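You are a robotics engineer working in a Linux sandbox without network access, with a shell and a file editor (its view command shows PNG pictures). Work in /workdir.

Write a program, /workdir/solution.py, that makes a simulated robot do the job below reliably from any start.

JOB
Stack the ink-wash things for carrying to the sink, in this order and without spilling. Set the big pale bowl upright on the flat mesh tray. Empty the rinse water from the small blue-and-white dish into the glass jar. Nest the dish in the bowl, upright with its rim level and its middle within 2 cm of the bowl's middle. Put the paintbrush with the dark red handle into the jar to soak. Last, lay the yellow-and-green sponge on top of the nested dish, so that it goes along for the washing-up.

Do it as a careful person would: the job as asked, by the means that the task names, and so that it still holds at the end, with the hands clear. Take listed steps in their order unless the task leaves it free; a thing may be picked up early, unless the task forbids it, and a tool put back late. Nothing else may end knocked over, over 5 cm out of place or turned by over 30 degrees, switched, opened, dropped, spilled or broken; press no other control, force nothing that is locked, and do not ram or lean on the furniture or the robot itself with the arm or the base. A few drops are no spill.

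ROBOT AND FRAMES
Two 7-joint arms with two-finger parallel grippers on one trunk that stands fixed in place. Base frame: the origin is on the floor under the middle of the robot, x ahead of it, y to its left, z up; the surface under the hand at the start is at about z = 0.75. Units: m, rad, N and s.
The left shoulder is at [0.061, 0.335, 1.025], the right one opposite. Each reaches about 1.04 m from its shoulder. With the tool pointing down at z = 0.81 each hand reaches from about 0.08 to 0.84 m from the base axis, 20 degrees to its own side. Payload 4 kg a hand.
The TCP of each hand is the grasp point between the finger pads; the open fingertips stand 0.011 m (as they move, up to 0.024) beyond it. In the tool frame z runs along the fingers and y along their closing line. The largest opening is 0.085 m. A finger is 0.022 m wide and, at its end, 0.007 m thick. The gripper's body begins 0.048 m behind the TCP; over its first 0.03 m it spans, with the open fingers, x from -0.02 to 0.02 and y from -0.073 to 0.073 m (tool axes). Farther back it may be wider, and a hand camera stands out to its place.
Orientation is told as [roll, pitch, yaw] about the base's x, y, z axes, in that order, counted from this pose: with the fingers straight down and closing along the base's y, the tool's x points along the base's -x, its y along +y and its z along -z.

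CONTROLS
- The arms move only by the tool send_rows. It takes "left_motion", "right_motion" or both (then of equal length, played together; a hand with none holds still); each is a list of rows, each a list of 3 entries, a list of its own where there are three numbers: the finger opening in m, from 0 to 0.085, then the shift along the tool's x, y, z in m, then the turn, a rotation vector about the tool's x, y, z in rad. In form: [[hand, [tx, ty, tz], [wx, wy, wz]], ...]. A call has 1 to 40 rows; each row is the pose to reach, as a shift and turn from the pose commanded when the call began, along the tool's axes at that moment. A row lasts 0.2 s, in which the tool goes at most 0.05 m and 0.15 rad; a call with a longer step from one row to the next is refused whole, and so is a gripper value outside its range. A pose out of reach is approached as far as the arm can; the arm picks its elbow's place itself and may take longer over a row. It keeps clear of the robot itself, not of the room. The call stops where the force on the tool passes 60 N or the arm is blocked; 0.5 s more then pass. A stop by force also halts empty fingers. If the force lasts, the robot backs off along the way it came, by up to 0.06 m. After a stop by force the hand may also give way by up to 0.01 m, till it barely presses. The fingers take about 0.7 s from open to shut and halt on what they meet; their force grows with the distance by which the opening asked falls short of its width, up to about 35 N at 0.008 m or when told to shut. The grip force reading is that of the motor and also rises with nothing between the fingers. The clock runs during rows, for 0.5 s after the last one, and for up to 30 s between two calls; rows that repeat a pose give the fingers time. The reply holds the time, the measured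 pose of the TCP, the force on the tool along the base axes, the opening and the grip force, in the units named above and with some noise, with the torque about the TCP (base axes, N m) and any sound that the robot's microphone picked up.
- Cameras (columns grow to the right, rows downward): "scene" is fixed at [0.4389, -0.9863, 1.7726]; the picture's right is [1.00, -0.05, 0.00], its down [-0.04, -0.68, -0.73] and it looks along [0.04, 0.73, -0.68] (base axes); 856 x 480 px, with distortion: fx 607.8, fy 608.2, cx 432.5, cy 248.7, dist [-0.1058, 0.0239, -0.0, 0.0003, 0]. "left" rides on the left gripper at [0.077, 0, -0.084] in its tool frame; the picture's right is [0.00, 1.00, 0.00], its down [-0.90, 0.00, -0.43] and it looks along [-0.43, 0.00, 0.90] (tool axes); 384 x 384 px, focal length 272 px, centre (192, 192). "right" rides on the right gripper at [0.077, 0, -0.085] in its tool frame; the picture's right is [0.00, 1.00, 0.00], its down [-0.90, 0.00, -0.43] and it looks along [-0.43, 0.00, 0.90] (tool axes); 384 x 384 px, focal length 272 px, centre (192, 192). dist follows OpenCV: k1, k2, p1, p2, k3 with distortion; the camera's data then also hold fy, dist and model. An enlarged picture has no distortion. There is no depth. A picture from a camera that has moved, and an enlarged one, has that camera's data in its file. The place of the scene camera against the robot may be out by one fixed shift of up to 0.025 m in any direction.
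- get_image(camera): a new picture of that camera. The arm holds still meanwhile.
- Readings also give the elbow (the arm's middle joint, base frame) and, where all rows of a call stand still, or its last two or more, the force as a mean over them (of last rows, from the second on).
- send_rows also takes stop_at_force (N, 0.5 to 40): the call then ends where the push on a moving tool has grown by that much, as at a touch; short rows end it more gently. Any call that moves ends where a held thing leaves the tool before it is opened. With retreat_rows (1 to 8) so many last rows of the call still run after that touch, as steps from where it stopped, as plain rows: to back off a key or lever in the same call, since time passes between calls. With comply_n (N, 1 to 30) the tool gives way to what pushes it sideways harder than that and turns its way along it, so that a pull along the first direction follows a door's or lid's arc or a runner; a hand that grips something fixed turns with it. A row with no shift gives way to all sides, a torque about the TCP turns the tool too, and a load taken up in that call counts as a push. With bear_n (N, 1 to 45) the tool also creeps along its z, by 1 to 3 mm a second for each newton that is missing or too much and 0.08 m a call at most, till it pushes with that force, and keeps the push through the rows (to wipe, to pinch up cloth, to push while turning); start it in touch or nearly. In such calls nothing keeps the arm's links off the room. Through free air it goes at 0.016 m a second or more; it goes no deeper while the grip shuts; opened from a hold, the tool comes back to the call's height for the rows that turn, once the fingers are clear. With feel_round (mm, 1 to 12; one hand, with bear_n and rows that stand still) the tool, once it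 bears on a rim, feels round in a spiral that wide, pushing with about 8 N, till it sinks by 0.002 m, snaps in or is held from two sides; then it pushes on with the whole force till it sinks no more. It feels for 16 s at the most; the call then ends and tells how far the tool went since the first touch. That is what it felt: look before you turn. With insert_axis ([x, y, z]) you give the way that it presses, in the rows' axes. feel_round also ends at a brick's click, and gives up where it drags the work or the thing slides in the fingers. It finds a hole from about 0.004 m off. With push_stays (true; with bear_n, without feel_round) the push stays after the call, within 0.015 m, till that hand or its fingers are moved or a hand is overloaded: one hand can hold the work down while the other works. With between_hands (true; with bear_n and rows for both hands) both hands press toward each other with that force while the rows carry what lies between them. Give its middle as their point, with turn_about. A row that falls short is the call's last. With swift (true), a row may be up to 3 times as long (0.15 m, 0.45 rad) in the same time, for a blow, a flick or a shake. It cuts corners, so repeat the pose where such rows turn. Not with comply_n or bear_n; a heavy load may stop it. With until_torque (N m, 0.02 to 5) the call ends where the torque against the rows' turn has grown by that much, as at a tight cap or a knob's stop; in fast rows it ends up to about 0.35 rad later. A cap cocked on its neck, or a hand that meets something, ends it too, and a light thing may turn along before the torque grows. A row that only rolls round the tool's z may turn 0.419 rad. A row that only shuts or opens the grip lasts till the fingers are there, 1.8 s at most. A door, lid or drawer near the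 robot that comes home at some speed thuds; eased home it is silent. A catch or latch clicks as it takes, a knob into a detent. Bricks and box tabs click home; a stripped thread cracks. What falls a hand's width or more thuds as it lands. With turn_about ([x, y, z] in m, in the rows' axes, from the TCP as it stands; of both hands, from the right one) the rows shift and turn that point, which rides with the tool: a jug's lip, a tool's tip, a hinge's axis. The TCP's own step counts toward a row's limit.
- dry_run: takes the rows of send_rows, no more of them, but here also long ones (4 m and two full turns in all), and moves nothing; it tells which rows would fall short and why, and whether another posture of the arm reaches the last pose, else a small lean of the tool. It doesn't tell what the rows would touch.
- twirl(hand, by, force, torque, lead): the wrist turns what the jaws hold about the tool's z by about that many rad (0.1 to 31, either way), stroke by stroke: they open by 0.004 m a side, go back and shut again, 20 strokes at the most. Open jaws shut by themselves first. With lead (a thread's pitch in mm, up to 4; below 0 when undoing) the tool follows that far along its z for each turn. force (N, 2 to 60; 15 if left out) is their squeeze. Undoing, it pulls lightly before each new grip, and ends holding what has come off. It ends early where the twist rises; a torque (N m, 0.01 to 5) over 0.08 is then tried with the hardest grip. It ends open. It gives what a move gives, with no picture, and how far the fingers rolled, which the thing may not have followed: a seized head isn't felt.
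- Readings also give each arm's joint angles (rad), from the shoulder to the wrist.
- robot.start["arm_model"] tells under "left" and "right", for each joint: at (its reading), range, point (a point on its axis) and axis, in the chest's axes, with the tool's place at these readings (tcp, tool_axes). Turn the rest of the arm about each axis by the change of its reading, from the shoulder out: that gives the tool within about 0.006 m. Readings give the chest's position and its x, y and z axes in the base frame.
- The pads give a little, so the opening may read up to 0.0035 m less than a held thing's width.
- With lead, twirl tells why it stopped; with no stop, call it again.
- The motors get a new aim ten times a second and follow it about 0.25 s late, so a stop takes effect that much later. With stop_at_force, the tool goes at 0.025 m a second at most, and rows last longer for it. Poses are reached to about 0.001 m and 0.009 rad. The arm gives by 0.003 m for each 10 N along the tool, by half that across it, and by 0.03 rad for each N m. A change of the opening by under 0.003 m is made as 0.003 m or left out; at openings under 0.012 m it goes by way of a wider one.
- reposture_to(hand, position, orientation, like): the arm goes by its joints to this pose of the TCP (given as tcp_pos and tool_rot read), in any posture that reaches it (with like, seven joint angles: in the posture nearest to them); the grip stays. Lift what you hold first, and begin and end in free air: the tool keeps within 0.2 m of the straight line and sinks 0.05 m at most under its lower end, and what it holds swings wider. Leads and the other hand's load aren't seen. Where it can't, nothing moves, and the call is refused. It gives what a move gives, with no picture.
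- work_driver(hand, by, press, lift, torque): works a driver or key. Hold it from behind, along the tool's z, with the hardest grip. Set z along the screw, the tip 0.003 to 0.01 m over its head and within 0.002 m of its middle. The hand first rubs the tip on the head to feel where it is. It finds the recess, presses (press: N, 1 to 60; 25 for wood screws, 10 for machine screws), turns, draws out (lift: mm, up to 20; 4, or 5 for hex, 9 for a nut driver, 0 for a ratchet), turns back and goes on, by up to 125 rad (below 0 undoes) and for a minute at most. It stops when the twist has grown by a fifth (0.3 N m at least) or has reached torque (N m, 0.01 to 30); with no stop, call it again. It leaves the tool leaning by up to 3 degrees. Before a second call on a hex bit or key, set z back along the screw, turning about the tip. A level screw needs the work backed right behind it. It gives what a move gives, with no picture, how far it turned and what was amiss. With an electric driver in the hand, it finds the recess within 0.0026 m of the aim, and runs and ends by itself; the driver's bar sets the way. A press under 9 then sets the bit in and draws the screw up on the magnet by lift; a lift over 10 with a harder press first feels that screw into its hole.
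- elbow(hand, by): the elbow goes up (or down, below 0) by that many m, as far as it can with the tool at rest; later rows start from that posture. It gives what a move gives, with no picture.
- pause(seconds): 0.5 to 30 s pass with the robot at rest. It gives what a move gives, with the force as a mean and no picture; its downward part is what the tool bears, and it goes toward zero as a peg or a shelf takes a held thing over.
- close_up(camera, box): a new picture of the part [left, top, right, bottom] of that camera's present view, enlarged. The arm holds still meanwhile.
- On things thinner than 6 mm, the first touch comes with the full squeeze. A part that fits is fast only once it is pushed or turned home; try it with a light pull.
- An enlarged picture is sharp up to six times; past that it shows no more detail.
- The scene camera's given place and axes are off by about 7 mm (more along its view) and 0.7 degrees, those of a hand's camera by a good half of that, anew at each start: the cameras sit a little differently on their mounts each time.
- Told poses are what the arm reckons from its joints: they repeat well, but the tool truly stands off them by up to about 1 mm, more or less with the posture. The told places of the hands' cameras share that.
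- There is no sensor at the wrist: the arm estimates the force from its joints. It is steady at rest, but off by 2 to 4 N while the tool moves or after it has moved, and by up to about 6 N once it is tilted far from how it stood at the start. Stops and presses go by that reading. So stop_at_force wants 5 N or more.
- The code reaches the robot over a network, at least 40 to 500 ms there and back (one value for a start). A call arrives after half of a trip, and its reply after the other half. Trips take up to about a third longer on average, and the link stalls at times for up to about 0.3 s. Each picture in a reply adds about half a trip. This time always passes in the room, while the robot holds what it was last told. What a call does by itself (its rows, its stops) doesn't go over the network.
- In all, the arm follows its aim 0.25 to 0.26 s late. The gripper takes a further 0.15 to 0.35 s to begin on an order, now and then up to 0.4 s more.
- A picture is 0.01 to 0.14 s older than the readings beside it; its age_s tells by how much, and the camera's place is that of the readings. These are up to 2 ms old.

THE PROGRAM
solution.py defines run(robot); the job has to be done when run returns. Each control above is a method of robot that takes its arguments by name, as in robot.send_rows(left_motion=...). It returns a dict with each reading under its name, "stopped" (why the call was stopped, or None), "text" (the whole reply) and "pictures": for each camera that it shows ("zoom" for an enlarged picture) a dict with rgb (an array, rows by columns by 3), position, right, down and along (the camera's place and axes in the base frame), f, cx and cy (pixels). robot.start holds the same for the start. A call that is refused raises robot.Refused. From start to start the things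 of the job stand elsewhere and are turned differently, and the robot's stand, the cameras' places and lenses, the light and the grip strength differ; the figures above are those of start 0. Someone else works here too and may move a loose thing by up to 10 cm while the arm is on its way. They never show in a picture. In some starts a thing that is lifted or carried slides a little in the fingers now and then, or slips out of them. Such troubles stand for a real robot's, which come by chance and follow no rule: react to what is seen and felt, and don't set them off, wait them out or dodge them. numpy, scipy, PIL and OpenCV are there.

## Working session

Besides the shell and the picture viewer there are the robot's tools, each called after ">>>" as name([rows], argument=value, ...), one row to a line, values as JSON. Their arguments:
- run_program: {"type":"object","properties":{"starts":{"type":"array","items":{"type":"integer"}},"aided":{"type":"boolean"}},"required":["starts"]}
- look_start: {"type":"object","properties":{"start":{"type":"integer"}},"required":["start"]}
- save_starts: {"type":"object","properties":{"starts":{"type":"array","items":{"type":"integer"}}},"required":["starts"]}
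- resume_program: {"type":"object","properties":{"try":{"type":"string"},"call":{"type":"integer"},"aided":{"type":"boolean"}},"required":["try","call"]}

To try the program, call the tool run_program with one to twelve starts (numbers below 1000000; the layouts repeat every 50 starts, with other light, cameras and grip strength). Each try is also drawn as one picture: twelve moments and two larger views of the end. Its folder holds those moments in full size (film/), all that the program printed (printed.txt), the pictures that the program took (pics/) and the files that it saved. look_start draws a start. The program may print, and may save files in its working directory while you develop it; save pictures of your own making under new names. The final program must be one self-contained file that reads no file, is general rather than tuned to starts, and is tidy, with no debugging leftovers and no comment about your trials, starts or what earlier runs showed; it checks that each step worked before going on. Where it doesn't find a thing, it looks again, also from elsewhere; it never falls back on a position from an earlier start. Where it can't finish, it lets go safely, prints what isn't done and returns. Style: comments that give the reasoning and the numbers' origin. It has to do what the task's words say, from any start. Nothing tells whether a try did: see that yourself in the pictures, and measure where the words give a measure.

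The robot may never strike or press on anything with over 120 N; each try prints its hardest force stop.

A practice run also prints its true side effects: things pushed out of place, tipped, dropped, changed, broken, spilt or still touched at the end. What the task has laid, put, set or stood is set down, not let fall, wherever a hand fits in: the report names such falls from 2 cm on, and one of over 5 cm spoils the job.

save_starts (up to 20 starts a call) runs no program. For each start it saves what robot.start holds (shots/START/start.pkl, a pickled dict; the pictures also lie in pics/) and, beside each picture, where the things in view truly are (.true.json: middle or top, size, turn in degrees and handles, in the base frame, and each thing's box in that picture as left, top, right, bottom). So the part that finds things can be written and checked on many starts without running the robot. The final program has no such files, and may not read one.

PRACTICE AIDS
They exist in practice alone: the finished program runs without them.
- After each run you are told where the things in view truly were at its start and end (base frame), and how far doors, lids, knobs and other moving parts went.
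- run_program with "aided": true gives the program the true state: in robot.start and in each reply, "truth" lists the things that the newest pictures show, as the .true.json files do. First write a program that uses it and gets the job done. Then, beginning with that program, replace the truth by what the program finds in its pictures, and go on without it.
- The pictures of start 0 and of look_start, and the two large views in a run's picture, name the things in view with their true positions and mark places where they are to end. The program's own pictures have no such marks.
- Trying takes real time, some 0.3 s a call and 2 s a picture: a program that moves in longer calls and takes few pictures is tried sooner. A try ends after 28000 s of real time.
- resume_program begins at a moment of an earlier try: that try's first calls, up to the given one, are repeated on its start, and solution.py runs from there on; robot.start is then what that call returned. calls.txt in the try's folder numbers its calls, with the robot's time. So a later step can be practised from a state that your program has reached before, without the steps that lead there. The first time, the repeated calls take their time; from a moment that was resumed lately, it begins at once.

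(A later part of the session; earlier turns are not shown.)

View /workdir/dev/m1.png

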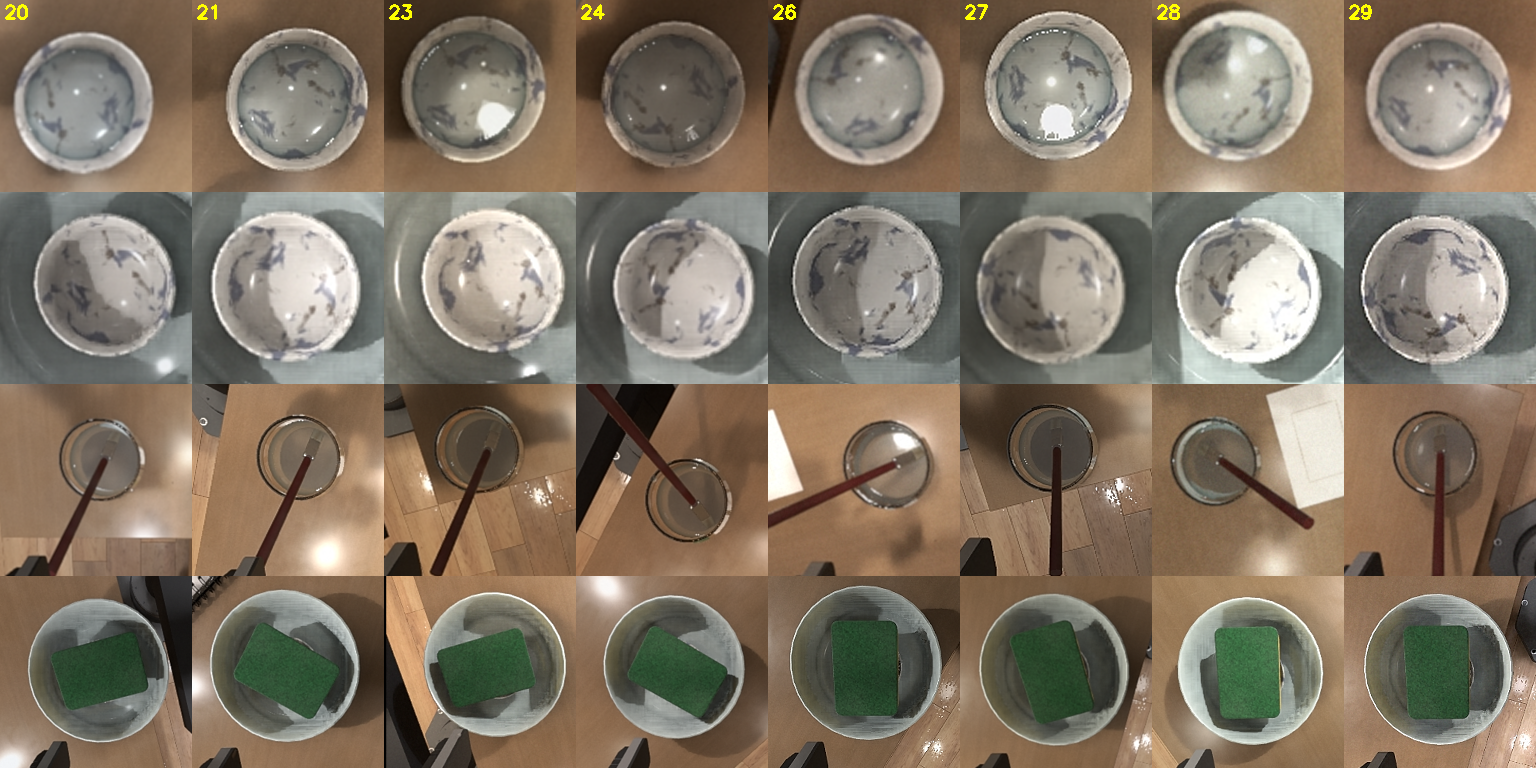

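```bash
cd /workdir && ls && cat build.sh && wc -l src/*.py && cat src/a_head.py && cat src/b_vision.py
```

```text
build.sh
dev
pics
runs
shots
solution.py
src
src_ctx3
src_ctx4
start0
#!/bin/bash
# ./build.sh [dev]
cd /workdir
cat src/a_head.py src/b_vision.py src/c_motion.py src/d_job.py > dev/plain.py
if [ "$1" = dev ]; then cat dev/plain.py dev/tail.py > solution.py; else cp dev/plain.py solution.py; fi
python -c "import ast,sys; ast.parse(open('solution.py').read())" && wc -l solution.py
  165 src/a_head.py
  368 src/b_vision.py
  426 src/c_motion.py
  426 src/d_job.py
 1385 total
"""Stack the ink-wash things for carrying to the sink.

1. The left hand sets the bowl on the mesh tray.
2. The right hand empties the dish into the jar.
3. The dish is nested in the bowl.
4. The right hand stands the brush in the jar.
5. The sponge is laid on the dish.

The tray lies on the robot's left, the dish and the sponge on its right, often further apart than
one arm reaches. So the right hand puts them down where the bowl stood, and the left hand takes
them from there.

Things are found by their outlines in the hand cameras' pictures. Each is measured again just
before it is gripped, in the hand before it is put down, and where it lies after the hand has left.
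Units are m, rad, N and s; places are in the base frame unless said otherwise.
"""
import itertools
from dataclasses import dataclass, replace

import cv2
import numpy as np
from scipy.optimize import least_squares
from scipy.spatial.transform import Rotation

# ------------------------------------------------------------------------------------------------
# Measures. Those of the things were taken from close-up pictures; those of the robot come from
# its description and its arm model.
# ------------------------------------------------------------------------------------------------
TABLE = 0.75
BOWL_RADIUS, BOWL_HEIGHT, BOWL_FLOOR = 0.079, 0.051, 0.004
BOWL_WALL, BOWL_FLARE = 0.005, 0.2          # the wall's thickness, and how far it leans outward
TRAY_LENGTH, TRAY_WIDTH, TRAY_HEIGHT = 0.150, 0.090, 0.017
DISH_RADIUS, DISH_HEIGHT = 0.0375, 0.027
JAR_RIM, JAR_RADIUS, JAR_HEIGHT, JAR_FLOOR = 0.0327, 0.037, 0.095, 0.004
BRUSH_LENGTH, HANDLE_LENGTH, HANDLE_RADIUS = 0.190, 0.137, 0.004
SPONGE_LENGTH, SPONGE_WIDTH, SPONGE_HEIGHT = 0.090, 0.060, 0.032
# Outer walls from the rim down: radius, height above the rim.
BOWL_PROFILE = np.array([(0.080, 0), (0.075, -0.025), (0.066, -0.042), (0.050, -BOWL_HEIGHT)])
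DISH_PROFILE = np.array([(DISH_RADIUS, 0), (0.036, -0.009), (0.033, -0.019), (0.029, -0.024),
                         (0.022, -DISH_HEIGHT), (0, -DISH_HEIGHT)])

OPEN = 0.085
WRIST = 0.3095               # from the TCP back to the wrist's bending joint
UPPER_ARM, FOREARM = 0.4208, 0.3143
REACH = UPPER_ARM + FOREARM - 0.006          # to the wrist, with the elbow still bent by 0.26
SHOULDER = {"left": np.array([0.06, 0.33, 1.025]), "right": np.array([0.06, -0.33, 1.025])}
FINGERS_DOWN = np.diag([-1.0, 1.0, -1.0])    # the tool's axes at roll = pitch = yaw = 0
ORIGIN = np.zeros(3)
X, Y, Z = np.eye(3)


class Trouble(Exception):
    """Something did not go as planned; the step may be tried again."""


def require(condition, complaint):
    if not condition:
        raise Trouble(complaint)


# ------------------------------------------------------------------------------------------------
# Geometry
# ------------------------------------------------------------------------------------------------
def turn(vector):
    return Rotation.from_rotvec(vector).as_matrix()


def turn_vector(matrix):
    return Rotation.from_matrix(matrix).as_rotvec()


def heading(angle):
    return np.array([np.cos(angle), np.sin(angle), 0.0])


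def bearing(vector):
    return np.arctan2(vector[1], vector[0])


def apart(a, b):
    """Distance seen from above."""
    return np.hypot(a[0] - b[0], a[1] - b[1])


def at_height(point, z):
    return np.array([point[0], point[1], z])


@dataclass
class Pose:
    """A place p and axes R (as columns). pose @ other chains them; pose(points) maps points."""
    p: np.ndarray
    R: np.ndarray

    def __call__(self, points):
        return points @ self.R.T + self.p

    def __matmul__(self, other):
        return Pose(self(other.p), self.R @ other.R)

    def inverse(self):
        return Pose(-self.R.T @ self.p, self.R.T)

    def nudged(self, step):
        """Shifted by step[:3] and turned by step[3:], along its own axes."""
        return self @ Pose(step[:3], turn(step[3:]))

    def step_to(self, other):
        change = self.inverse() @ other
        return np.r_[change.p, turn_vector(change.R)]

    def gap_to(self, other):
        """The distance and the angle between two poses."""
        return np.linalg.norm(self.step_to(other).reshape(2, 3), axis=1)

    def shifted(self, by):
        return Pose(self.p + by, self.R)

    def backed_off(self, by):
        return self.shifted(-by * self.R[:, 2])

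    @property
    def tilt(self):
        return np.arccos(np.clip(self.R[2, 2], -1, 1))


def level(point, yaw=0.0):
    return Pose(np.array(point, float), turn(yaw * Z))


def tool_axes(pitch, roll=0.0):
    """Fingers down and closing along y, with the camera on the side of +x; a pitch lifts the
    camera's side."""
    return turn(roll * X) @ turn(-pitch * Y) @ np.diag([1.0, -1.0, -1.0])


def turns(count):
    return np.linspace(0, 2 * np.pi, count, endpoint=False)


def box(x, y, z):
    return np.array(list(itertools.product(x, y, z)), float)


def revolved(profile):
    return np.array([radius * heading(a) + z * Z for radius, z in profile for a in turns(24)])


def finger_hulls(opening):
    """Convex parts of the fingers in the tool frame, a little too large. The tips stand 0.024
    beyond the TCP when shut and swing back to 0.011 on links 0.057 long."""
    inner = opening / 2 - 0.002
    tip = 0.026 - 0.057 + np.sqrt(0.057 ** 2 - (opening / 2 - 0.006) ** 2)
    sections = [box((-0.013, 0.016), (inner, inner + 0.014), (tip,)),
                box((-0.017, 0.017), (inner, inner + 0.026), (tip - 0.042,)),
                box((-0.022, 0.022), (0.0, 0.075), (-0.07,))]
    return [np.vstack(np.linspace(a, b, 5)) * (1, side, 1)
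            for a, b in itertools.pairwise(sections) for side in (1, -1)]


# Points on the rest of the hand, in the tool frame: palm and wrist, camera, and the box opposite.
HAND_BODY = np.vstack([
    revolved([(0.046, -z) for z in (0.08, 0.13, 0.18, 0.24, 0.30)])[::2],
    box((0.06, 0.097), (-0.022, 0, 0.022), (-0.065, -0.11, -0.16)),
    box((-0.062,), (-0.028, 0, 0.028), (-0.072, -0.125))])


# ------------------------------------------------------------------------------------------------
# Pictures
# ------------------------------------------------------------------------------------------------
def told_pose(picture):
    axes = np.column_stack([picture[name] for name in ("right", "down", "along")])
    return Pose(np.array(picture["position"]), turn(turn_vector(axes)))


class View:
    """A picture taken from `pose`. Its colours are given relative to that of the bare table,
    which undoes the camera's colour cast."""

    def __init__(self, picture, pose, table_colour):
        self.pose, self.focal = pose, picture["f"]
        self.centre = np.array([picture["cx"], picture["cy"]]) - 0.5   # pixel 0 spans 0 to 1
        # The offset of 10 keeps the grain of dark parts from counting as colour.
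        smooth = cv2.GaussianBlur(picture["rgb"].astype(np.float32), (0, 0), 0.6)
        self.rgb = (smooth + 10) / np.float32(table_colour + 10)
        self.free = np.pad(np.ones(np.subtract(smooth.shape[:2], 4), np.uint8), 2)

    def project(self, points):
        local = self.pose.inverse()(points)
        flat = local[..., :2] / np.maximum(local[..., 2:], 0.005)
        return np.clip(flat * self.focal + self.centre, -2e4, 2e4)

    def hide(self, hull):
        """Leave out the part of the picture that a convex body covers."""
        corners = cv2.convexHull(np.round(self.project(hull)).astype(np.int32))
        cv2.fillConvexPoly(self.free, corners, 0)
        cv2.polylines(self.free, [corners], True, 0, 3)

    def pixel_size(self, point):
        return np.linalg.norm(point - self.pose.p) / self.focal

    def sample(self, points):
        """The colours at a two-dimensional array of points, and which of them show."""
        pixels = self.project(points).astype(np.float32)
        colours = cv2.remap(self.rgb, pixels, None, cv2.INTER_LINEAR,
                            borderMode=cv2.BORDER_REPLICATE)
        return colours, cv2.remap(self.free, pixels, None, cv2.INTER_NEAREST) > 0

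    def freest_ray(self):
        """The direction to the middle of the widest free part of the picture."""
        room = cv2.distanceTransform(self.free, cv2.DIST_L2, 5)
        pixel = np.argwhere(room > 0.95 * room.max()).mean(0)[::-1]
        return self.pose.R @ np.append((pixel - self.centre) / self.focal, 1)


def plan_grid(area, z, step):
    """Points of the level plane z over area = (least x, greatest x, least y, greatest y)."""
    x, y = np.meshgrid(np.arange(area[0], area[1], step), np.arange(area[2], area[3], step),
                       indexing="ij")
    return np.dstack([x, y, np.full_like(x, z)])


def around(point, reach):
    return point[0] - reach, point[0] + reach, point[1] - reach, point[1] + reach


# ------------------------------------------------------------------------------------------------
# Outlines. A cue gets the colours inside, on and outside a supposed outline, and says how much
# they look like it; each is scaled so that a clear case gives 1 or more.
# ------------------------------------------------------------------------------------------------
def contrast(a, b):
    return 2 * (a - b) / (a + b)


def brightness(colour):
    return (colour[..., 0] + colour[..., 1] + colour[..., 2]) / 3


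def paleness(colour):
    """0 on the brown table and in its shadows, about 0.7 on white or grey."""
    return contrast(colour[..., 2], colour[..., 0])


def greenness(colour):
    """About 0 on brown, yellow, white and blue-grey, 0.6 on the sponge's top."""
    red, green, blue = np.moveaxis(colour, -1, 0)
    return contrast(green, red) + np.minimum(contrast(green, blue), 0)


def redness(colour):
    """About 0 on brown, white and grey, 0.8 on the brush's handle."""
    return contrast(colour[..., 0], colour[..., 1]) + contrast(colour[..., 2], colour[..., 1])


def unlikeness(a, b):
    return np.abs(contrast(brightness(a), brightness(b))) + np.abs(paleness(a) - paleness(b))


def pale_edge(inside, on, outside):
    return (contrast(inside[..., 2], outside[..., 2])
            + 0.5 * (paleness(inside) - paleness(outside))) / 0.45


def china_edge(inside, on, outside):
    """The dish's cream rim is paler than the table, and warmer than the blue-grey bowl."""
    warmer = np.minimum(contrast(inside[..., 0], outside[..., 0]), paleness(inside) - 0.1) / 0.2
    return np.maximum(pale_edge(inside, on, outside), warmer)


def pale_face(inside, on, outside):
    return paleness(on) / 0.35


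def black_edge(inside, on, outside):
    return contrast(brightness(outside), brightness(inside)) / 0.3


def dark_line(inside, on, outside):
    return contrast(np.minimum(brightness(inside), brightness(outside)), brightness(on)) / 0.2


def steel_line(inside, on, outside):
    """Steel is greyer than the table, whether it mirrors light or dark; a shadow is not. The
    mesh inside the tray's rim is partly steel too, but never as bright as a white card."""
    greyer = paleness(on) - paleness(outside)
    ridge = np.minimum(greyer, 0.5 * greyer + paleness(on) - paleness(inside))
    return np.minimum(ridge, 0.5 - contrast(brightness(inside), brightness(outside))) / 0.15


def green_edge(inside, on, outside):
    return (greenness(inside) - greenness(outside)) / 0.35


def red_line(inside, on, outside):
    """A dark red line on a plain ground. Purple pencils are bluer, and have gaudy neighbours."""
    ground = np.maximum(np.abs(redness(inside)), np.abs(redness(outside)))
    return np.minimum(redness(on) - ground, 0.8 - paleness(on)) / 0.3


def red_edge(inside, on, outside):
    return (redness(inside) - redness(outside)) / 0.3


def any_line(inside, on, outside):
    return np.minimum(unlikeness(on, inside), unlikeness(on, outside)) / 0.3


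@dataclass
class Stretch:
    """Points of an outline in the thing's own frame, with its directions there. Colours are
    compared `gap` to either side, or 1.2 pixels where that is more."""
    points: np.ndarray
    normals: np.ndarray     # outward
    tangents: np.ndarray
    cue: object
    gap: float
    exact: bool             # whether the cue peaks sharply enough to measure by


def ring(radius, count, cue, gap, exact=True):
    normals = np.array([heading(a) for a in turns(count)])
    return [Stretch(radius * normals, normals, np.cross(Z, normals), cue, gap, exact)]


def line(start, end, count, normal, cue, gap, exact=True):
    tangent = np.subtract(end, start) / np.linalg.norm(np.subtract(end, start))
    return [Stretch(np.linspace(start, end, count), np.tile(normal, (count, 1)),
                    np.tile(tangent, (count, 1)), cue, gap, exact)]


def rectangle(length, width, corner, cue, gap):
    a, b = length / 2, width / 2
    return [stretch for s in (1, -1) for stretch in
            line((corner - a, s * b, 0), (a - corner, s * b, 0), 18, s * Y, cue, gap)
            + line((s * a, corner - b, 0), (s * a, b - corner, 0), 12, s * X, cue, gap)]


@dataclass(eq=False)
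class Shape:
    """How a thing looks. Its frame lies in the middle of its outline, with z up."""
    name: str
    outline: list
    slack: float              # how far a true edge may lie off the ideal one
    hull: np.ndarray = None   # corners of a convex body that holds it
    height: float = 0.0       # of the outline above what the thing stands on
    floors: tuple = (TABLE,)  # what it may stand on during the job
    yaws: tuple = (0.0,)      # the turns to try in a search


BOWL_INSIDE = TABLE + TRAY_HEIGHT + BOWL_FLOOR
HANDLE_END, HANDLE_NECK = -BRUSH_LENGTH / 2, HANDLE_LENGTH - BRUSH_LENGTH / 2

# Bowl and dish are out of round by 1 mm and 0.5 mm. Blur makes the bowl look 0.5 mm wider in
# radius, and the sponge 2 mm wider all round.
BOWL = Shape("bowl", ring(BOWL_RADIUS + 0.0005, 72, pale_edge, 0.001), 0.002,
             revolved(BOWL_PROFILE), BOWL_HEIGHT, (TABLE, TABLE + TRAY_HEIGHT))
DISH = Shape("dish", ring(DISH_RADIUS, 72, china_edge, 0.0007)
             + ring(DISH_RADIUS - 0.006, 24, pale_face, 0.001, exact=False), 0.0012,
             revolved(DISH_PROFILE), DISH_HEIGHT, (TABLE, BOWL_INSIDE))
JAR = Shape("jar", ring(JAR_RIM, 72, dark_line, 0.0025), 0.001,
            revolved([(JAR_RADIUS, 0), (JAR_RADIUS, -JAR_HEIGHT)]), JAR_HEIGHT - 0.001)
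TRAY = Shape("tray", rectangle(TRAY_LENGTH, TRAY_WIDTH, 0.006, steel_line, 0.003), 0.0015,
             box((-0.5, 0.5), (-0.5, 0.5), (-1, 0)) * (TRAY_LENGTH, TRAY_WIDTH, TRAY_HEIGHT),
             TRAY_HEIGHT - 0.001, yaws=turns(72)[:36])
SPONGE = Shape("sponge", rectangle(SPONGE_LENGTH + 0.004, SPONGE_WIDTH + 0.004, 0.01, green_edge,
                                   0.0015), 0.0025,
               box((-0.5, 0.5), (-0.5, 0.5), (-0.94, 0.06))
               * (SPONGE_LENGTH, SPONGE_WIDTH, SPONGE_HEIGHT),
               0.94 * SPONGE_HEIGHT, (TABLE, BOWL_INSIDE + DISH_HEIGHT), turns(72)[:36])
# The brush's x points to the bristles. Its handle has a gleam down the middle, so it is measured
# by its sides and ends. Ferrule and bristles only tell which way round it lies.
BRUSH = Shape("brush",
              line((HANDLE_END + 0.005) * X, (HANDLE_NECK - 0.005) * X, 20, Y, red_line, 0.007,
                   exact=False)
              + [stretch for s in (1, -1) for stretch in
                 line((HANDLE_END + 0.008, s * 0.003, 0), (HANDLE_NECK - 0.008, s * 0.004, 0), 10,
                      s * Y, red_edge, 0.0015)]
              + line((HANDLE_END, -0.001, 0), (HANDLE_END, 0.001, 0), 3, -X, red_edge, 0.002)
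              + line((HANDLE_NECK, -0.001, 0), (HANDLE_NECK, 0.001, 0), 3, X, red_edge, 0.002)
              + line((HANDLE_NECK + 0.006) * X, (BRUSH_LENGTH / 2 - 0.005) * X, 12, Y, any_line,
                     0.010, exact=False), 0.0015,
              box(np.linspace(-0.5, 0.5, 9) * BRUSH_LENGTH, (-0.006, 0.006), (-0.004, 0.004)),
              HANDLE_RADIUS, yaws=turns(90))
# The black pads of the open fingers as their own camera sees them, in the tool frame.
PADS = Shape("pads", [
    stretch for y in (0.0426, -0.0426) for stretch in
    line((-0.004, y, 0.011), (0.007, y, 0.011), 20, Z, black_edge, 0.001)
    + line((0.0135, y, 0.002), (0.0135, y, -0.012), 10, X, black_edge, 0.0015)
    + line((-0.0101, y, 0.004), (-0.0101, y, -0.012), 10, -X, black_edge, 0.0015)], 0.0006)


def search(view, shape, area, z):
    """Up to three likely level poses of a shape at height z with its middle in `area`."""
    step = 0.002
    border = int(np.linalg.norm(shape.hull[:, :2], axis=1).max() / step) + 3
    grid = plan_grid(np.add(area, step * border * np.array([-1, 1, -1, 1])), z, step)
    colours, seen = view.sample(grid)
    seen = cv2.erode(seen.astype(np.uint8), np.ones((5, 5), np.uint8)).astype(np.float32)
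    rows, columns = seen.shape[0] - 2 * border, seen.shape[1] - 2 * border
    answers = {}

    def answer(stretch, normal):
        """The cue at every cell, for outlines that face this way (to the nearest 15 degrees)."""
        key = stretch.cue, round(bearing(normal) / (np.pi / 12)) % 24
        if key not in answers:
            dx, dy, _ = heading(key[1] * np.pi / 12) * max(stretch.gap, 0.003) / step
            inside, outside = (
                cv2.warpAffine(colours, np.float32([[1, 0, s * dy], [0, 1, s * dx]]),
                               seen.shape[::-1], borderMode=cv2.BORDER_REPLICATE) for s in (1, -1))
            cue = np.clip(stretch.cue(inside, colours, outside), -0.3, 1)
            # A line may pass between two cells; each takes on most of its neighbours' answer.
            answers[key] = seen * (0.7 * cv2.dilate(cue, np.ones((3, 3), np.uint8)) + 0.3 * cue)
        return answers[key]

    best, best_yaw = np.zeros((2, rows, columns), np.float32)
    points = sum(len(stretch.points) for stretch in shape.outline)
    for yaw in shape.yaws:
        total, shown = np.zeros((2, rows, columns), np.float32)
        axes = turn(yaw * Z)
        for stretch in shape.outline:
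            cells = np.round(stretch.points @ axes.T / step).astype(int) + border
            for (i, j, _), normal in zip(cells, stretch.normals @ axes.T):
                total += answer(stretch, normal)[i:i + rows, j:j + columns]
                shown += seen[i:i + rows, j:j + columns]
        score = total / (0.75 * shown + 0.25 * points)     # a hidden part counts a little against
        best_yaw[score > best] = yaw
        best = np.maximum(best, score)
    poses = []
    while len(poses) < 3 and best.max() > 0.3:
        i, j = np.unravel_index(best.argmax(), best.shape)
        poses.append(level(grid[i + border, j + border], best_yaw[i, j]))
        cv2.circle(best, (int(j), int(i)), int(0.025 / step), 0, -1)
    return poses


@dataclass
class Sighting:
    pose: Pose
    match: float      # the share of the outline in view that looks as it should
    shown: float      # the share of the outline that is in view

    @property
    def worth(self):
        return self.match * (0.4 + 0.6 * self.shown)


def trace(view, stretch, pose, reach):
    """Look along each normal, up to `reach` either way, for where the cue peaks. Gives the
    peaks' offsets, their strengths, and which points are in view."""
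    pixel = view.pixel_size(pose.p)
    step = min(0.0005, pixel / 2)
    gap = int(round(max(stretch.gap, 1.2 * pixel) / step))
    span = int(reach / step) + 1
    offsets = step * np.arange(-span - gap, span + gap + 1)
    points = stretch.points[:, None] + offsets[:, None] * stretch.normals[:, None]
    sideways = stretch.tangents[:, None] * min(0.001, pixel)
    samples = [view.sample(pose(points + side * sideways)) for side in (-1, 0, 1)]
    colours, seen = sum(colours for colours, _ in samples) / 3, samples[1][1]
    cue = stretch.cue(colours[:, :-2 * gap], colours[:, gap:-gap], colours[:, 2 * gap:])
    usable = seen[:, :-2 * gap] & seen[:, 2 * gap:]
    cue, offsets = np.where(usable, cue, -1), offsets[gap:-gap]
    # Of two like peaks the nearer wins; its place is the middle of its upper part.
    peak = (cue * (1 - 0.3 * (offsets / reach) ** 2)).argmax(1)
    strength = cue[np.arange(len(cue)), peak]
    close = np.abs(np.arange(len(offsets)) - peak[:, None]) <= gap + 1
    weight = np.maximum(cue - 0.6 * strength[:, None], 1e-6) * close
    return weight @ offsets / weight.sum(1), strength, usable[:, span]


# How far a fit may expect a pose to differ from its guess: along x, y, z, and turned about them.
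# One view tells little of height and tilt; two views from different places tell all. A thing
# between the flat pads can slide along them, but hardly turn.
ONE_VIEW = np.array([0.02, 0.02, 0.004, 0, 0, 0.3])
TWO_VIEWS = np.array([0.02, 0.02, 0.02, 0.2, 0.2, 0.3])
IN_PLACE = np.array([0.005, 0.005, 0, 0, 0, 0.03])
IN_HAND = np.array([0.008, 0.002, 0.008, 0, 0, 0])


def fit(views, shape, guess, freedom, reaches=(0.007, 0.004, 0.003)):
    """Move a guessed pose till the shape's outline lies on the edges in the views."""
    free = freedom > 0
    scaled = np.zeros(free.sum())

    def pose_at(values):
        step = np.zeros(6)
        step[free] = values * freedom[free]
        return guess.nudged(step)

    for reach in reaches:
        pose, edges = pose_at(scaled), []
        for view, stretch in itertools.product(views, shape.outline):
            offset, strength, seen = trace(view, stretch, pose, reach)
            use = seen & (strength > 0.3)
            if stretch.exact and use.any():
                points = stretch.points[use]
                found = view.project(pose(points + offset[use, None] * stretch.normals[use]))
                along = view.project(pose(points + 0.001 * stretch.tangents[use]))
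                along = along - view.project(pose(points))
                across = along[:, ::-1] * (1, -1) / (np.linalg.norm(along, axis=1)[:, None] + 1e-9)
                weight = np.minimum(strength[use], 1) * view.pixel_size(pose.p) / shape.slack
                edges.append((view, points, found, across * weight[:, None]))

        def misfit(values):
            pose = pose_at(values)
            gaps = [((view.project(pose(points)) - found) * across).sum(1)
                    for view, points, found, across in edges]
            return np.concatenate(gaps + [values / 2])

        scaled = least_squares(misfit, scaled, loss="cauchy", max_nfev=15).x

    pose, good, shown = pose_at(scaled), [], []
    for view, stretch in itertools.product(views, shape.outline):
        offset, strength, seen = trace(view, stretch, pose, 0.004)
        slack = max(shape.slack, 0.7 * view.pixel_size(pose.p)) if stretch.exact else np.inf
        good.extend(seen * np.clip(strength, 0, 1) * (np.abs(offset) < slack))
        shown.extend(seen)
    return Sighting(pose, sum(good) / max(sum(shown), 1), float(np.mean(shown)))


def best_of(sightings):
    return max(sightings, key=lambda sighting: sighting.worth, default=Sighting(None, 0.0, 0.0))


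def settled(shape, pose):
    """The pose, put flat on the table if it is nearly so: the table is a better gauge than sight."""
    z = TABLE + shape.height
    return level(at_height(pose.p, z), bearing(pose.R[:, 0])) if pose.p[2] < z + 0.008 else pose


def spot(view, shape, area):
    """The best sighting of a thing that stands level somewhere in `area`."""
    return best_of(fit([view], shape, pose, ONE_VIEW) for floor in shape.floors
                   for pose in search(view, shape, area, floor + shape.height))
```

```bash
cd /workdir && cat src/c_motion.py
```

```text
# ------------------------------------------------------------------------------------------------
# Room to move: the arm's joints, and what stands on the table
# ------------------------------------------------------------------------------------------------
def arm_posture(side, tool):
    """The seven joint angles for a pose of the tool, with the elbow up."""
    span = tool(-WRIST * Z) - SHOULDER[side]
    length, way, fingers = np.linalg.norm(span), bearing(span), tool.R[:, 2]

    def corner(a, b):
        return np.arccos(np.clip((a * a + length ** 2 - b * b) / (2 * a * length), -1, 1))

    def angle(a, b, about):
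        return np.arctan2(np.linalg.det([a, b, about]), a @ b)

    upper = np.arcsin(span[2] / length) + corner(UPPER_ARM, FOREARM)
    lower = np.arcsin(span[2] / length) - corner(FOREARM, UPPER_ARM)
    forearm = np.cos(lower) * heading(way) + np.sin(lower) * Z
    hinge = np.cross(forearm, fingers)
    sense = 1 if side == "left" else -1       # the arms' turning joints count opposite ways
    return np.array([-sense * way, np.pi / 2 - upper, 0, upper - lower,
                     sense * angle(heading(way + np.pi / 2), hinge, forearm),
                     np.arccos(np.clip(forearm @ fingers, -1, 1)),
                     sense * angle(hinge, -tool.R[:, 1], fingers)])


def strain(side, tool):
    """How awkward a pose is for the arm: 0 well inside its range, about 1 at an end of it, and
    far more beyond. Each margin is divided by as much of it as is comfortable."""
    joints, wrist = arm_posture(side, tool), tool(-WRIST * Z)
    length = np.linalg.norm(wrist - SHOULDER[side])
    margins = np.array([
        (REACH - length) / 0.05,
        (length - 0.26) / 0.08,                       # the elbow bends by 2.53 at most
        (joints[1] + 0.45) / 0.9,                     # an upright upper arm lets the shoulder spin
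        (joints[5] - 0.1) / 0.6,                      # a straight wrist does the same to the hand
        (2.0 - joints[5]) / 0.3,
        (2.4 - abs(joints[4])) / 0.9,
        (2.9 - abs(joints[6])) / 1.0,
        (min(apart(point, post) for point in (wrist, tool.p)      # the trunk and the arms' feet
             for post in (ORIGIN, *SHOULDER.values())) - 0.13) / 0.08])
    return (np.maximum(1 - margins, 0) ** 2).sum() + 30 * np.maximum(-margins, 0).sum()


def within_reach(side, tool):
    """The pose, drawn in toward the shoulder if the arm is too short for it."""
    span = tool(-WRIST * Z) - SHOULDER[side]
    return tool.shifted(min(REACH - np.linalg.norm(span), 0) * heading(bearing(span)))


# Bottles and boxes stand along the table's far edge, and a higher table on the robot's right.
CLUTTER = [box((0.97, 1.2), (-1, 1), (0.90,)), box((0.45, 1.2), (-1, -0.48), (0.88,))]
# Cards, pens and a sketchbook up to 0.021 thick lie about. Whatever travels passes over them.
CRUISE = TABLE + 0.03
SAG = 0.02      # how far a load can slide down before it leaves the pads


class Terrain:
    """A map of the heights of the things that the hand must not touch."""
    CELL = 0.005

    def __init__(self, hulls):
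        self.tops = {0: np.zeros((240, 400), np.float32)}     # by how far the things are widened
        for hull in sorted(CLUTTER + hulls, key=lambda hull: hull[:, 2].max()):
            corners = cv2.convexHull(self.cells(hull)[:, ::-1].astype(np.int32))
            cv2.fillConvexPoly(self.tops[0], corners, float(hull[:, 2].max()))

    def cells(self, points):
        cells = np.round((points[:, :2] - (0, -1)) / self.CELL).astype(int)
        return np.clip(cells, 0, np.subtract(self.tops[0].shape, 1))

    def depth(self, points, margin):
        """How far the points have to rise to pass everything within `margin` of them."""
        if margin not in self.tops:
            size = 2 * round(margin / self.CELL) + 1
            disc = cv2.getStructuringElement(cv2.MORPH_ELLIPSE, (size, size))
            self.tops[margin] = cv2.dilate(self.tops[0], disc)
        tops = self.tops[margin][tuple(self.cells(points).T)]
        return (tops + min(margin, 0.015) - points[:, 2]).max()

    def crowding(self, points):
        """A cost on the scale of `strain` for coming near things."""
        return sum(cost * (self.depth(points, margin) > 0)
                   for margin, cost in ((0.005, 4), (0.015, 1.5), (0.03, 0.5), (0.05, 0.2)))


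# ------------------------------------------------------------------------------------------------
# Grips
# ------------------------------------------------------------------------------------------------
@dataclass(eq=False)
class Grip:
    """A way to hold a thing. In the thing's frame the fingers close along y."""
    shape: Shape
    poses: list         # of (cost, pose of the tool in the thing's frame)
    like_turns: int     # how many turns of the thing about its z serve equally well
    ready: float        # the opening on the way in and out
    shut: float         # the opening asked for to hold it
    least: float        # the opening reads more than this while it is held
    watched: bool       # whether the camera sees enough of it there to tell if it slides


def grip_pose(point, pitch, roll=0.0, depth=0.0):
    """A pose with the TCP `depth` beyond the point."""
    return Pose(np.array(point, float), tool_axes(pitch, roll)).backed_off(-depth)


def pinch_pose(x, pitch, roll=0.0, yaw=0.0):
    """A pose in the brush's frame in which the nearly shut fingertips just touch the table."""
    pose = level(x * X, yaw) @ grip_pose(ORIGIN, pitch, roll, depth=-0.022)
    tips = pose(box((-0.011, 0.011), (-0.014, 0.014), (0.024,)))
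    return pose.shifted((-HANDLE_RADIUS - tips[:, 2].min()) * Z)


# The bowl is too wide for the hand, so its wall is pinched, with the pads along the wall's slope.
BOWL_GRIP = Grip(BOWL, [
    (4 * pitch ** 2,
     grip_pose(s * (BOWL_RADIUS - BOWL_WALL / 2) * Y, pitch, -s * BOWL_FLARE, depth=0.007))
    for s in (1, -1) for pitch in (0, 0.25)],
    like_turns=24, ready=0.035, shut=0.0, least=0.002, watched=False)
# The dish is taken across, with its rim on the middle of the pads. A hand that leans can later
# be turned so that its wrist is nearer to the shoulder or further from it, as the arm needs.
DISH_GRIP = Grip(DISH, [(pitch - 0.25, grip_pose(-0.004 * Z, pitch)) for pitch in (0.25, 0.4)],
                 like_turns=24, ready=OPEN, shut=0.06, least=0.068, watched=True)
# For pouring the hand starts leaning back, so that it ends above the level and clear of the table.
POURING_GRIP = replace(DISH_GRIP, poses=[(0, grip_pose(-0.004 * Z, 0.45))])
# The brush is pinched with the very tips, near its end so that the fingers stay above the jar.
# A roll adds reach or room but lifts one fingertip, from about 0.3 on over the handle's middle.
ROLLS = np.linspace(-0.24, 0.24, 13)
BRUSH_GRIP = Grip(BRUSH, [
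    (3 * (pitch - 0.25) ** 2 + 20 * roll ** 2 + 10 * abs(x + 0.04), pinch_pose(x, pitch, roll))
    for x in (-0.04, -0.055, -0.07) for pitch in (0, 0.25, 0.45) for roll in ROLLS],
    like_turns=1, ready=0.03, shut=0.0, least=0.003, watched=False)
# A brush that lies awkwardly is first laid elsewhere. For that any pinch will do.
FETCHING_GRIP = replace(BRUSH_GRIP, poses=[
    (1.5 + pitch ** 2 + 20 * roll ** 2 + 10 * abs(x), pinch_pose(x, pitch, roll, yaw))
    for x in (-0.06, -0.03, 0, 0.03) for pitch in (0.1, 0.25, 0.4, 0.55) for roll in ROLLS
    for yaw in (0, np.pi)])
# The sponge is squashed by a fifth of its width. It gives so readily that the opening tells
# nothing of whether it is there.
SPONGE_GRIP = Grip(SPONGE, [
    (2 * (pitch - 0.2) ** 2 + 10 * roll ** 2,
     grip_pose((0.015 * abs(roll) - 0.006) * Z, pitch, roll))
    for pitch in (-0.4, -0.2, 0.2, 0.4, 0.55) for roll in np.linspace(-0.4, 0.4, 9)],
    like_turns=2, ready=OPEN, shut=0.046, least=0.0, watched=True)


# ------------------------------------------------------------------------------------------------
# A hand
# ------------------------------------------------------------------------------------------------
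# Paces, as the longest shift and turn of a row (0.2 s).
BRISK, CAREFUL, BRIMFUL, SLOW = (0.045, 0.11), (0.025, 0.09), (0.012, 0.05), (0.004, 0.02)
TOUCH = 6     # a stop force just above the noise of the force reading


class Hand:
    """One arm with its gripper and camera."""

    def __init__(self, robot, side):
        self.robot, self.side = robot, side
        self.read(robot.start)
        self.asked = OPEN
        self.grip = None                     # how it holds a thing
        self.source = None                   # where it picked that thing up
        self.as_taken = self.in_hand = None  # the thing's pose in the tool frame, then and now
        self.sees_load = False               # whether the latest view showed it there
        self.aim = self.pose                 # the first pose of the option chosen last
        self.avoid = []                      # those of the options that were out of reach
        picture = robot.start["pictures"][side]
        self.told_mount = self.mount = self.pose.inverse() @ told_pose(picture)
        self.table_colour = np.median(picture["rgb"], axis=(0, 1))
        self.sight = self.view(picture)      # the latest view, for the part of it that is free
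        # At rest it stands high up, in front of its own shoulder and out of the other's way.
        outward = np.sign(SHOULDER[side][1])
        self.resting = Pose(np.array([0.46, 0.47 * outward, 1.03]), tool_axes(0.1))

    def read(self, reply):
        axes = Rotation.from_euler("xyz", reply[f"{self.side}_tool_rot"]).as_matrix()
        self.pose = Pose(np.array(reply[f"{self.side}_tcp_pos"]), axes @ FINGERS_DOWN)
        self.opening = reply[f"{self.side}_opening"]
        self.joints = np.array(reply[f"{self.side}_joint angles"])

    @property
    def load(self):
        """The pose of the held thing."""
        return self.pose @ self.in_hand

    def holding_at(self, poses):
        """The poses of the tool that put the held thing at these poses."""
        return [pose @ self.in_hand.inverse() for pose in poses]

    def points(self, opening):
        """Points on the hand and its load, in the tool frame."""
        load = [self.in_hand(self.grip.shape.hull)] if self.grip else []
        return np.vstack([HAND_BODY, *finger_hulls(opening), *load])

    # Seeing

    def snap(self):
        return self.robot.get_image(camera=self.side)["pictures"][self.side]

    def view(self, picture):
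        """The view in a picture, without the fingers. The picture's own data say best where the
        tool stood, since the arm still settles a little after a move."""
        self.pose = told_pose(picture) @ self.told_mount.inverse()
        view = View(picture, self.pose @ self.mount, self.table_colour)
        for hull in finger_hulls(self.opening):
            view.hide(self.pose(hull))
        return view

    def look(self):
        """A new view. A held thing is measured in it, and then left out of it."""
        self.sight = view = self.view(self.snap())
        if self.grip:
            if self.opening < self.grip.least:
                raise Slipped(self)
            self.sees_load = self.grip.watched and self.measure_load(view)
            view.hide(self.load(self.grip.shape.hull))
        return view

    def measure_load(self, view):
        """Note how the held thing sits in the fingers; says whether it was seen. It has most
        likely stayed as it was, so another place has to fit the better the further off it is,
        above all upward. A change under 4 mm is within the error of one view."""
        was, taken = self.load, self.pose @ self.as_taken
        sightings = [fit([view], self.grip.shape, was.shifted(-drop * Z), IN_HAND, (0.005, 0.003))
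                     for drop in (0, SAG / 2, SAG)]
        found = max(sightings, key=lambda sighting: sighting.worth - (
            6 * was.gap_to(sighting.pose)[0] + 15 * max(sighting.pose.p[2] - was.p[2], 0)))
        seen = found.match > 0.5 and taken.gap_to(found.pose)[0] < SAG + 0.004
        if seen and was.gap_to(found.pose)[0] > 0.004:
            self.in_hand = self.pose.inverse() @ found.pose
        return seen

    def calibrate(self, pictures):
        """Learn the table's colour and the camera's true place from pictures of the table."""
        self.table_colour = np.median([picture["rgb"][:192] for picture in pictures], axis=(0, 1, 2))
        # The camera sits some 4 mm off its told place. The open fingers show by how much: they
        # stay put in all pictures, while the mean blurs whatever lies behind them.
        mean = dict(pictures[0], rgb=np.mean([picture["rgb"] for picture in pictures], axis=0))
        view = View(mean, self.told_mount, self.table_colour)
        found = best_of(fit([view], PADS, level(shift), np.array([0.01, 0.01, 0.01, 0, 0, 0]),
                            (0.008, 0.006, 0.004, 0.002))
                        for shift in itertools.product((0, -0.006, 0.006), repeat=3))
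        require(found.match > 0.6, f"the {self.side} camera does not see its fingers clearly")
        self.mount = found.pose.inverse() @ self.told_mount

    def would_see(self, tool, points):
        """The share of the points that would be in view with the tool at another pose."""
        same_view = self.sight.pose @ (tool @ self.mount).inverse()
        return self.sight.sample(same_view(points)[None])[1].mean()

    # Choosing

    def choose(self, options, terrain, opening):
        """The index of the best option. Each is a cost and the poses that the tool has to take."""
        points, best, least = self.points(opening), None, 20
        for index, (cost, poses) in sorted(enumerate(options), key=lambda option: option[1][0]):
            if cost < least:
                cost += max(strain(self.side, pose) for pose in poses)
            if cost < least:
                cost += max(terrain.crowding(pose(points))
                            + 4 * (pose(HAND_BODY)[:, 2].min() < CRUISE) for pose in poses)
                cost += 0.1 * abs(arm_posture(self.side, poses[0])[6] - self.joints[6])
                cost += 2 * sum((poses[0].gap_to(bad) < (0.04, 0.4)).all() for bad in self.avoid)
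            if cost < least:
                best, least = index, cost
        require(best is not None, f"the {self.side} hand cannot get there")
        self.aim = options[best][1][0]
        return best

    def can_reach(self, grip, place):
        return any(strain(self.side, place @ pose) < 0.6 for _, pose in grip.poses)

    def viewpoints(self, point, height, terrain, spread=0.0):
        """Two poses, `spread` apart, from which the camera sees a point from about that height,
        in the freest part of its picture. A load stays level; an empty hand looks straight down,
        or aslant where the arm is too short for that."""
        if self.grip:
            ray = self.mount.R @ self.sight.pose.R.T @ self.sight.freest_ray()
            axes, slants = self.in_hand.R.T, (0,)
        else:
            axes, slants = tool_axes(0.28), (0, 0.2, 0.4)
            ray = axes.T @ -Z
        outward = heading(bearing(point - SHOULDER[self.side]))
        options = []
        for yaw, slant, extra in itertools.product(turns(24), slants, (0, 0.05)):
            R = turn(slant * np.cross(outward, Z)) @ turn(yaw * Z) @ axes
            tool = Pose(point - R @ (self.mount.p + ray * (height + extra) / -(axes @ ray)[2]), R)
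            options.append((3 * slant + 10 * extra,
                            [tool.shifted(s * spread / 2 * R[:, 1]) for s in (-1, 1)]))
        return options[self.choose(options, terrain, self.asked)][1]

    # Moving

    def rows(self, poses):
        steps = [self.pose.step_to(pose) for pose in poses]
        return {f"{self.side}_motion": [[self.asked, step[:3].tolist(), step[3:].tolist()]
                                        for step in steps]}

    def check_reach(self, poses):
        """Ask the robot, before a move that must not end halfway."""
        if "fall short" in self.robot.dry_run(**self.rows(poses))["text"]:
            self.avoid.append(self.aim)
            raise Trouble(f"the {self.side} arm would fall short")

    def follow(self, poses, pace, **stops):
        """Move through the poses, starting and ending gently. Says whether a touch ended it."""

        def efforts(path):
            return np.cumsum([0] + [max(*a.gap_to(b) / pace, 1e-6)
                                    for a, b in itertools.pairwise(path)])

        # Easing takes half as many rows again, so 25 rows' worth fit into a call of 40.
        goal, calls = poses[-1], int(efforts([self.pose] + poses)[-1] / 23) + 1
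        for calls_left in range(calls, 0, -1):
            path = [self.pose] + poses
            effort = efforts(path)
            share = min(effort[-1] / calls_left, 25)
            u = np.linspace(0, 1, int(1.5 * share) + 3)[1:]
            marks = np.interp(share * u * u * (3 - 2 * u), effort, range(len(path)))
            stages = []
            for mark in [*marks, marks[-1]]:
                i = min(int(mark), len(path) - 2)
                stages.append(path[i].nudged((mark - i) * path[i].step_to(path[i + 1])))
            reply = self.robot.send_rows(**self.rows(stages), **stops)
            self.read(reply)
            if reply["stopped"]:
                if self.grip and "left the tool" in reply["stopped"]:
                    raise Slipped(self)
                require(stops, f"the {self.side} hand was stopped: {reply['stopped']}")
                return True
            poses = poses[int(marks[-1]):] or [goal]
        if (self.pose.gap_to(goal) > (0.008, 0.05)).any():
            self.avoid.append(self.aim)
            raise Trouble(f"the {self.side} arm fell short")
        return False

    def feel(self, goal, leeway=0.002):
        """Go slowly toward a pose till something stops the hand; gives the distance left. The
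        force reading jumps where a joint turns back, so a touch further than `leeway` from the
        goal only counts when it comes again on the spot."""
        left = np.inf
        for _ in range(6):
            touched = self.follow([goal], SLOW, stop_at_force=TOUCH)
            before, left = left, self.pose.gap_to(goal)[0]
            if not touched or left < leeway or before - left < 0.002:
                break
        return left

    def travel(self, goal, terrain, pace=BRISK):
        """Go to a pose, over whatever is in the way. A level load stays level."""
        pivot = self.in_hand if self.grip else level(ORIGIN)
        start, end = self.pose @ pivot, goal @ pivot
        change = end.R @ start.R.T
        yaw = np.arctan2(change[1, 0] - change[0, 1], change[0, 0] + change[1, 1])
        lean = turn_vector(turn(-yaw * Z) @ change)
        # The hand turns the short or the long way round, as its last joint allows; it may turn
        # early or late, and bend its way toward the middle of the arm's range.
        middle = (start.p + end.p) / 2 - SHOULDER[self.side]
        inward = 0.5 * heading(bearing(middle)) - at_height(middle, 0)
        shares, routes = np.linspace(0, 1, 31), []
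        ways = yaw, yaw - 2 * np.pi * np.sign(yaw)
        for way, haste, bend in itertools.product(ways, (0, -1, 1), (0, 0.3, 0.7)):
            cost = 0.1 * abs(way) + 0.2 * abs(haste) + bend
            if all(cost < other[0] for other in routes):
                route = [Pose(start.p + u * (end.p - start.p) + 4 * u * (1 - u) * bend * inward,
                              turn(v * way * Z) @ turn(v * lean) @ start.R) @ pivot.inverse()
                         for u, v in zip(shares, shares + haste * shares * (1 - shares))]
                rolls = [self.joints[6]] + [arm_posture(self.side, pose)[6] for pose in route]
                cost += 100 * (abs(np.unwrap(rolls)[-1]) > np.pi)
                routes.append((cost + max(strain(self.side, pose) for pose in route), route, way))
        _, route, swing = min(routes, key=lambda option: option[0])
        # An empty hand goes straight, and gives things a wide berth. A load stays low for as
        # long as it can, so that it doesn't fall far if it slips.
        points = self.points(max(self.asked, self.opening))
        margin, sag, dip = 0.06, 0, np.zeros(len(route))
        if self.grip:
            heights = start.p[2] + shares * (end.p[2] - start.p[2])
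            margin, sag, dip[1:-1] = 0.03, SAG / 2, (heights - heights.min())[1:-1]
        need = np.array([max(terrain.depth(pose(points), margin) + sag,
                             CRUISE - pose(points)[:, 2].min(), -down)
                         for pose, down in zip(route, dip)])
        lift = (need - 0.5 * np.abs(shares - shares[:, None])).max(1)     # ramps, not steps
        route = [within_reach(self.side, pose.shifted(up * Z)) for pose, up in zip(route, lift)]
        for leg in np.array_split(route + [goal], int(abs(swing) / 1.5) + 1):
            self.follow(list(leg), pace)
            self.untwist(terrain)

    def untwist(self, terrain):
        """Rows that turn the hand twist the upper arm as well, till the elbow hangs sideways and
        the shoulder runs into its stop. Raising the elbow undoes that, unless the upper arm
        stands upright; then it takes a swing by the joints, and room for that."""
        if abs(self.joints[2]) > 0.5:
            self.read(self.robot.elbow(hand=self.side, by=0.3))
        points = self.pose(self.points(self.opening))
        roomy = terrain.depth(points, 0.12) < -0.05 and points[:, 2].min() > CRUISE + 0.05
        if (abs(self.joints[2]) > 0.7 or self.joints[5] < 0) and roomy and not self.grip:
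            self.swing_to(self.pose)

    def swing_to(self, pose):
        """Go by the joints to a pose well above the table, into the posture of `arm_posture`."""
        self.read(self.robot.reposture_to(
            hand=self.side, position=pose.p.tolist(), like=arm_posture(self.side, pose).tolist(),
            orientation=Rotation.from_matrix(pose.R @ FINGERS_DOWN).as_euler("xyz").tolist()))

    def rest(self, terrain):
        if self.pose.gap_to(self.resting)[0] > 0.02:
            self.travel(self.resting, terrain)

    def set_fingers(self, opening):
        self.asked = opening
        self.read(self.robot.send_rows(**self.rows([self.pose] * 3)))

    def let_go(self):
        """Open the fingers and draw them back."""
        opening, self.grip = self.grip.ready if self.grip else max(self.asked, 0.03), None
        self.set_fingers(opening)
        self.follow([within_reach(self.side, self.pose.backed_off(0.06))], CAREFUL)
        self.asked = OPEN


class Slipped(Trouble):
    def __init__(self, hand):
        super().__init__(f"the {hand.grip.shape.name} is not in the {hand.side} hand")
        self.hand = hand
```

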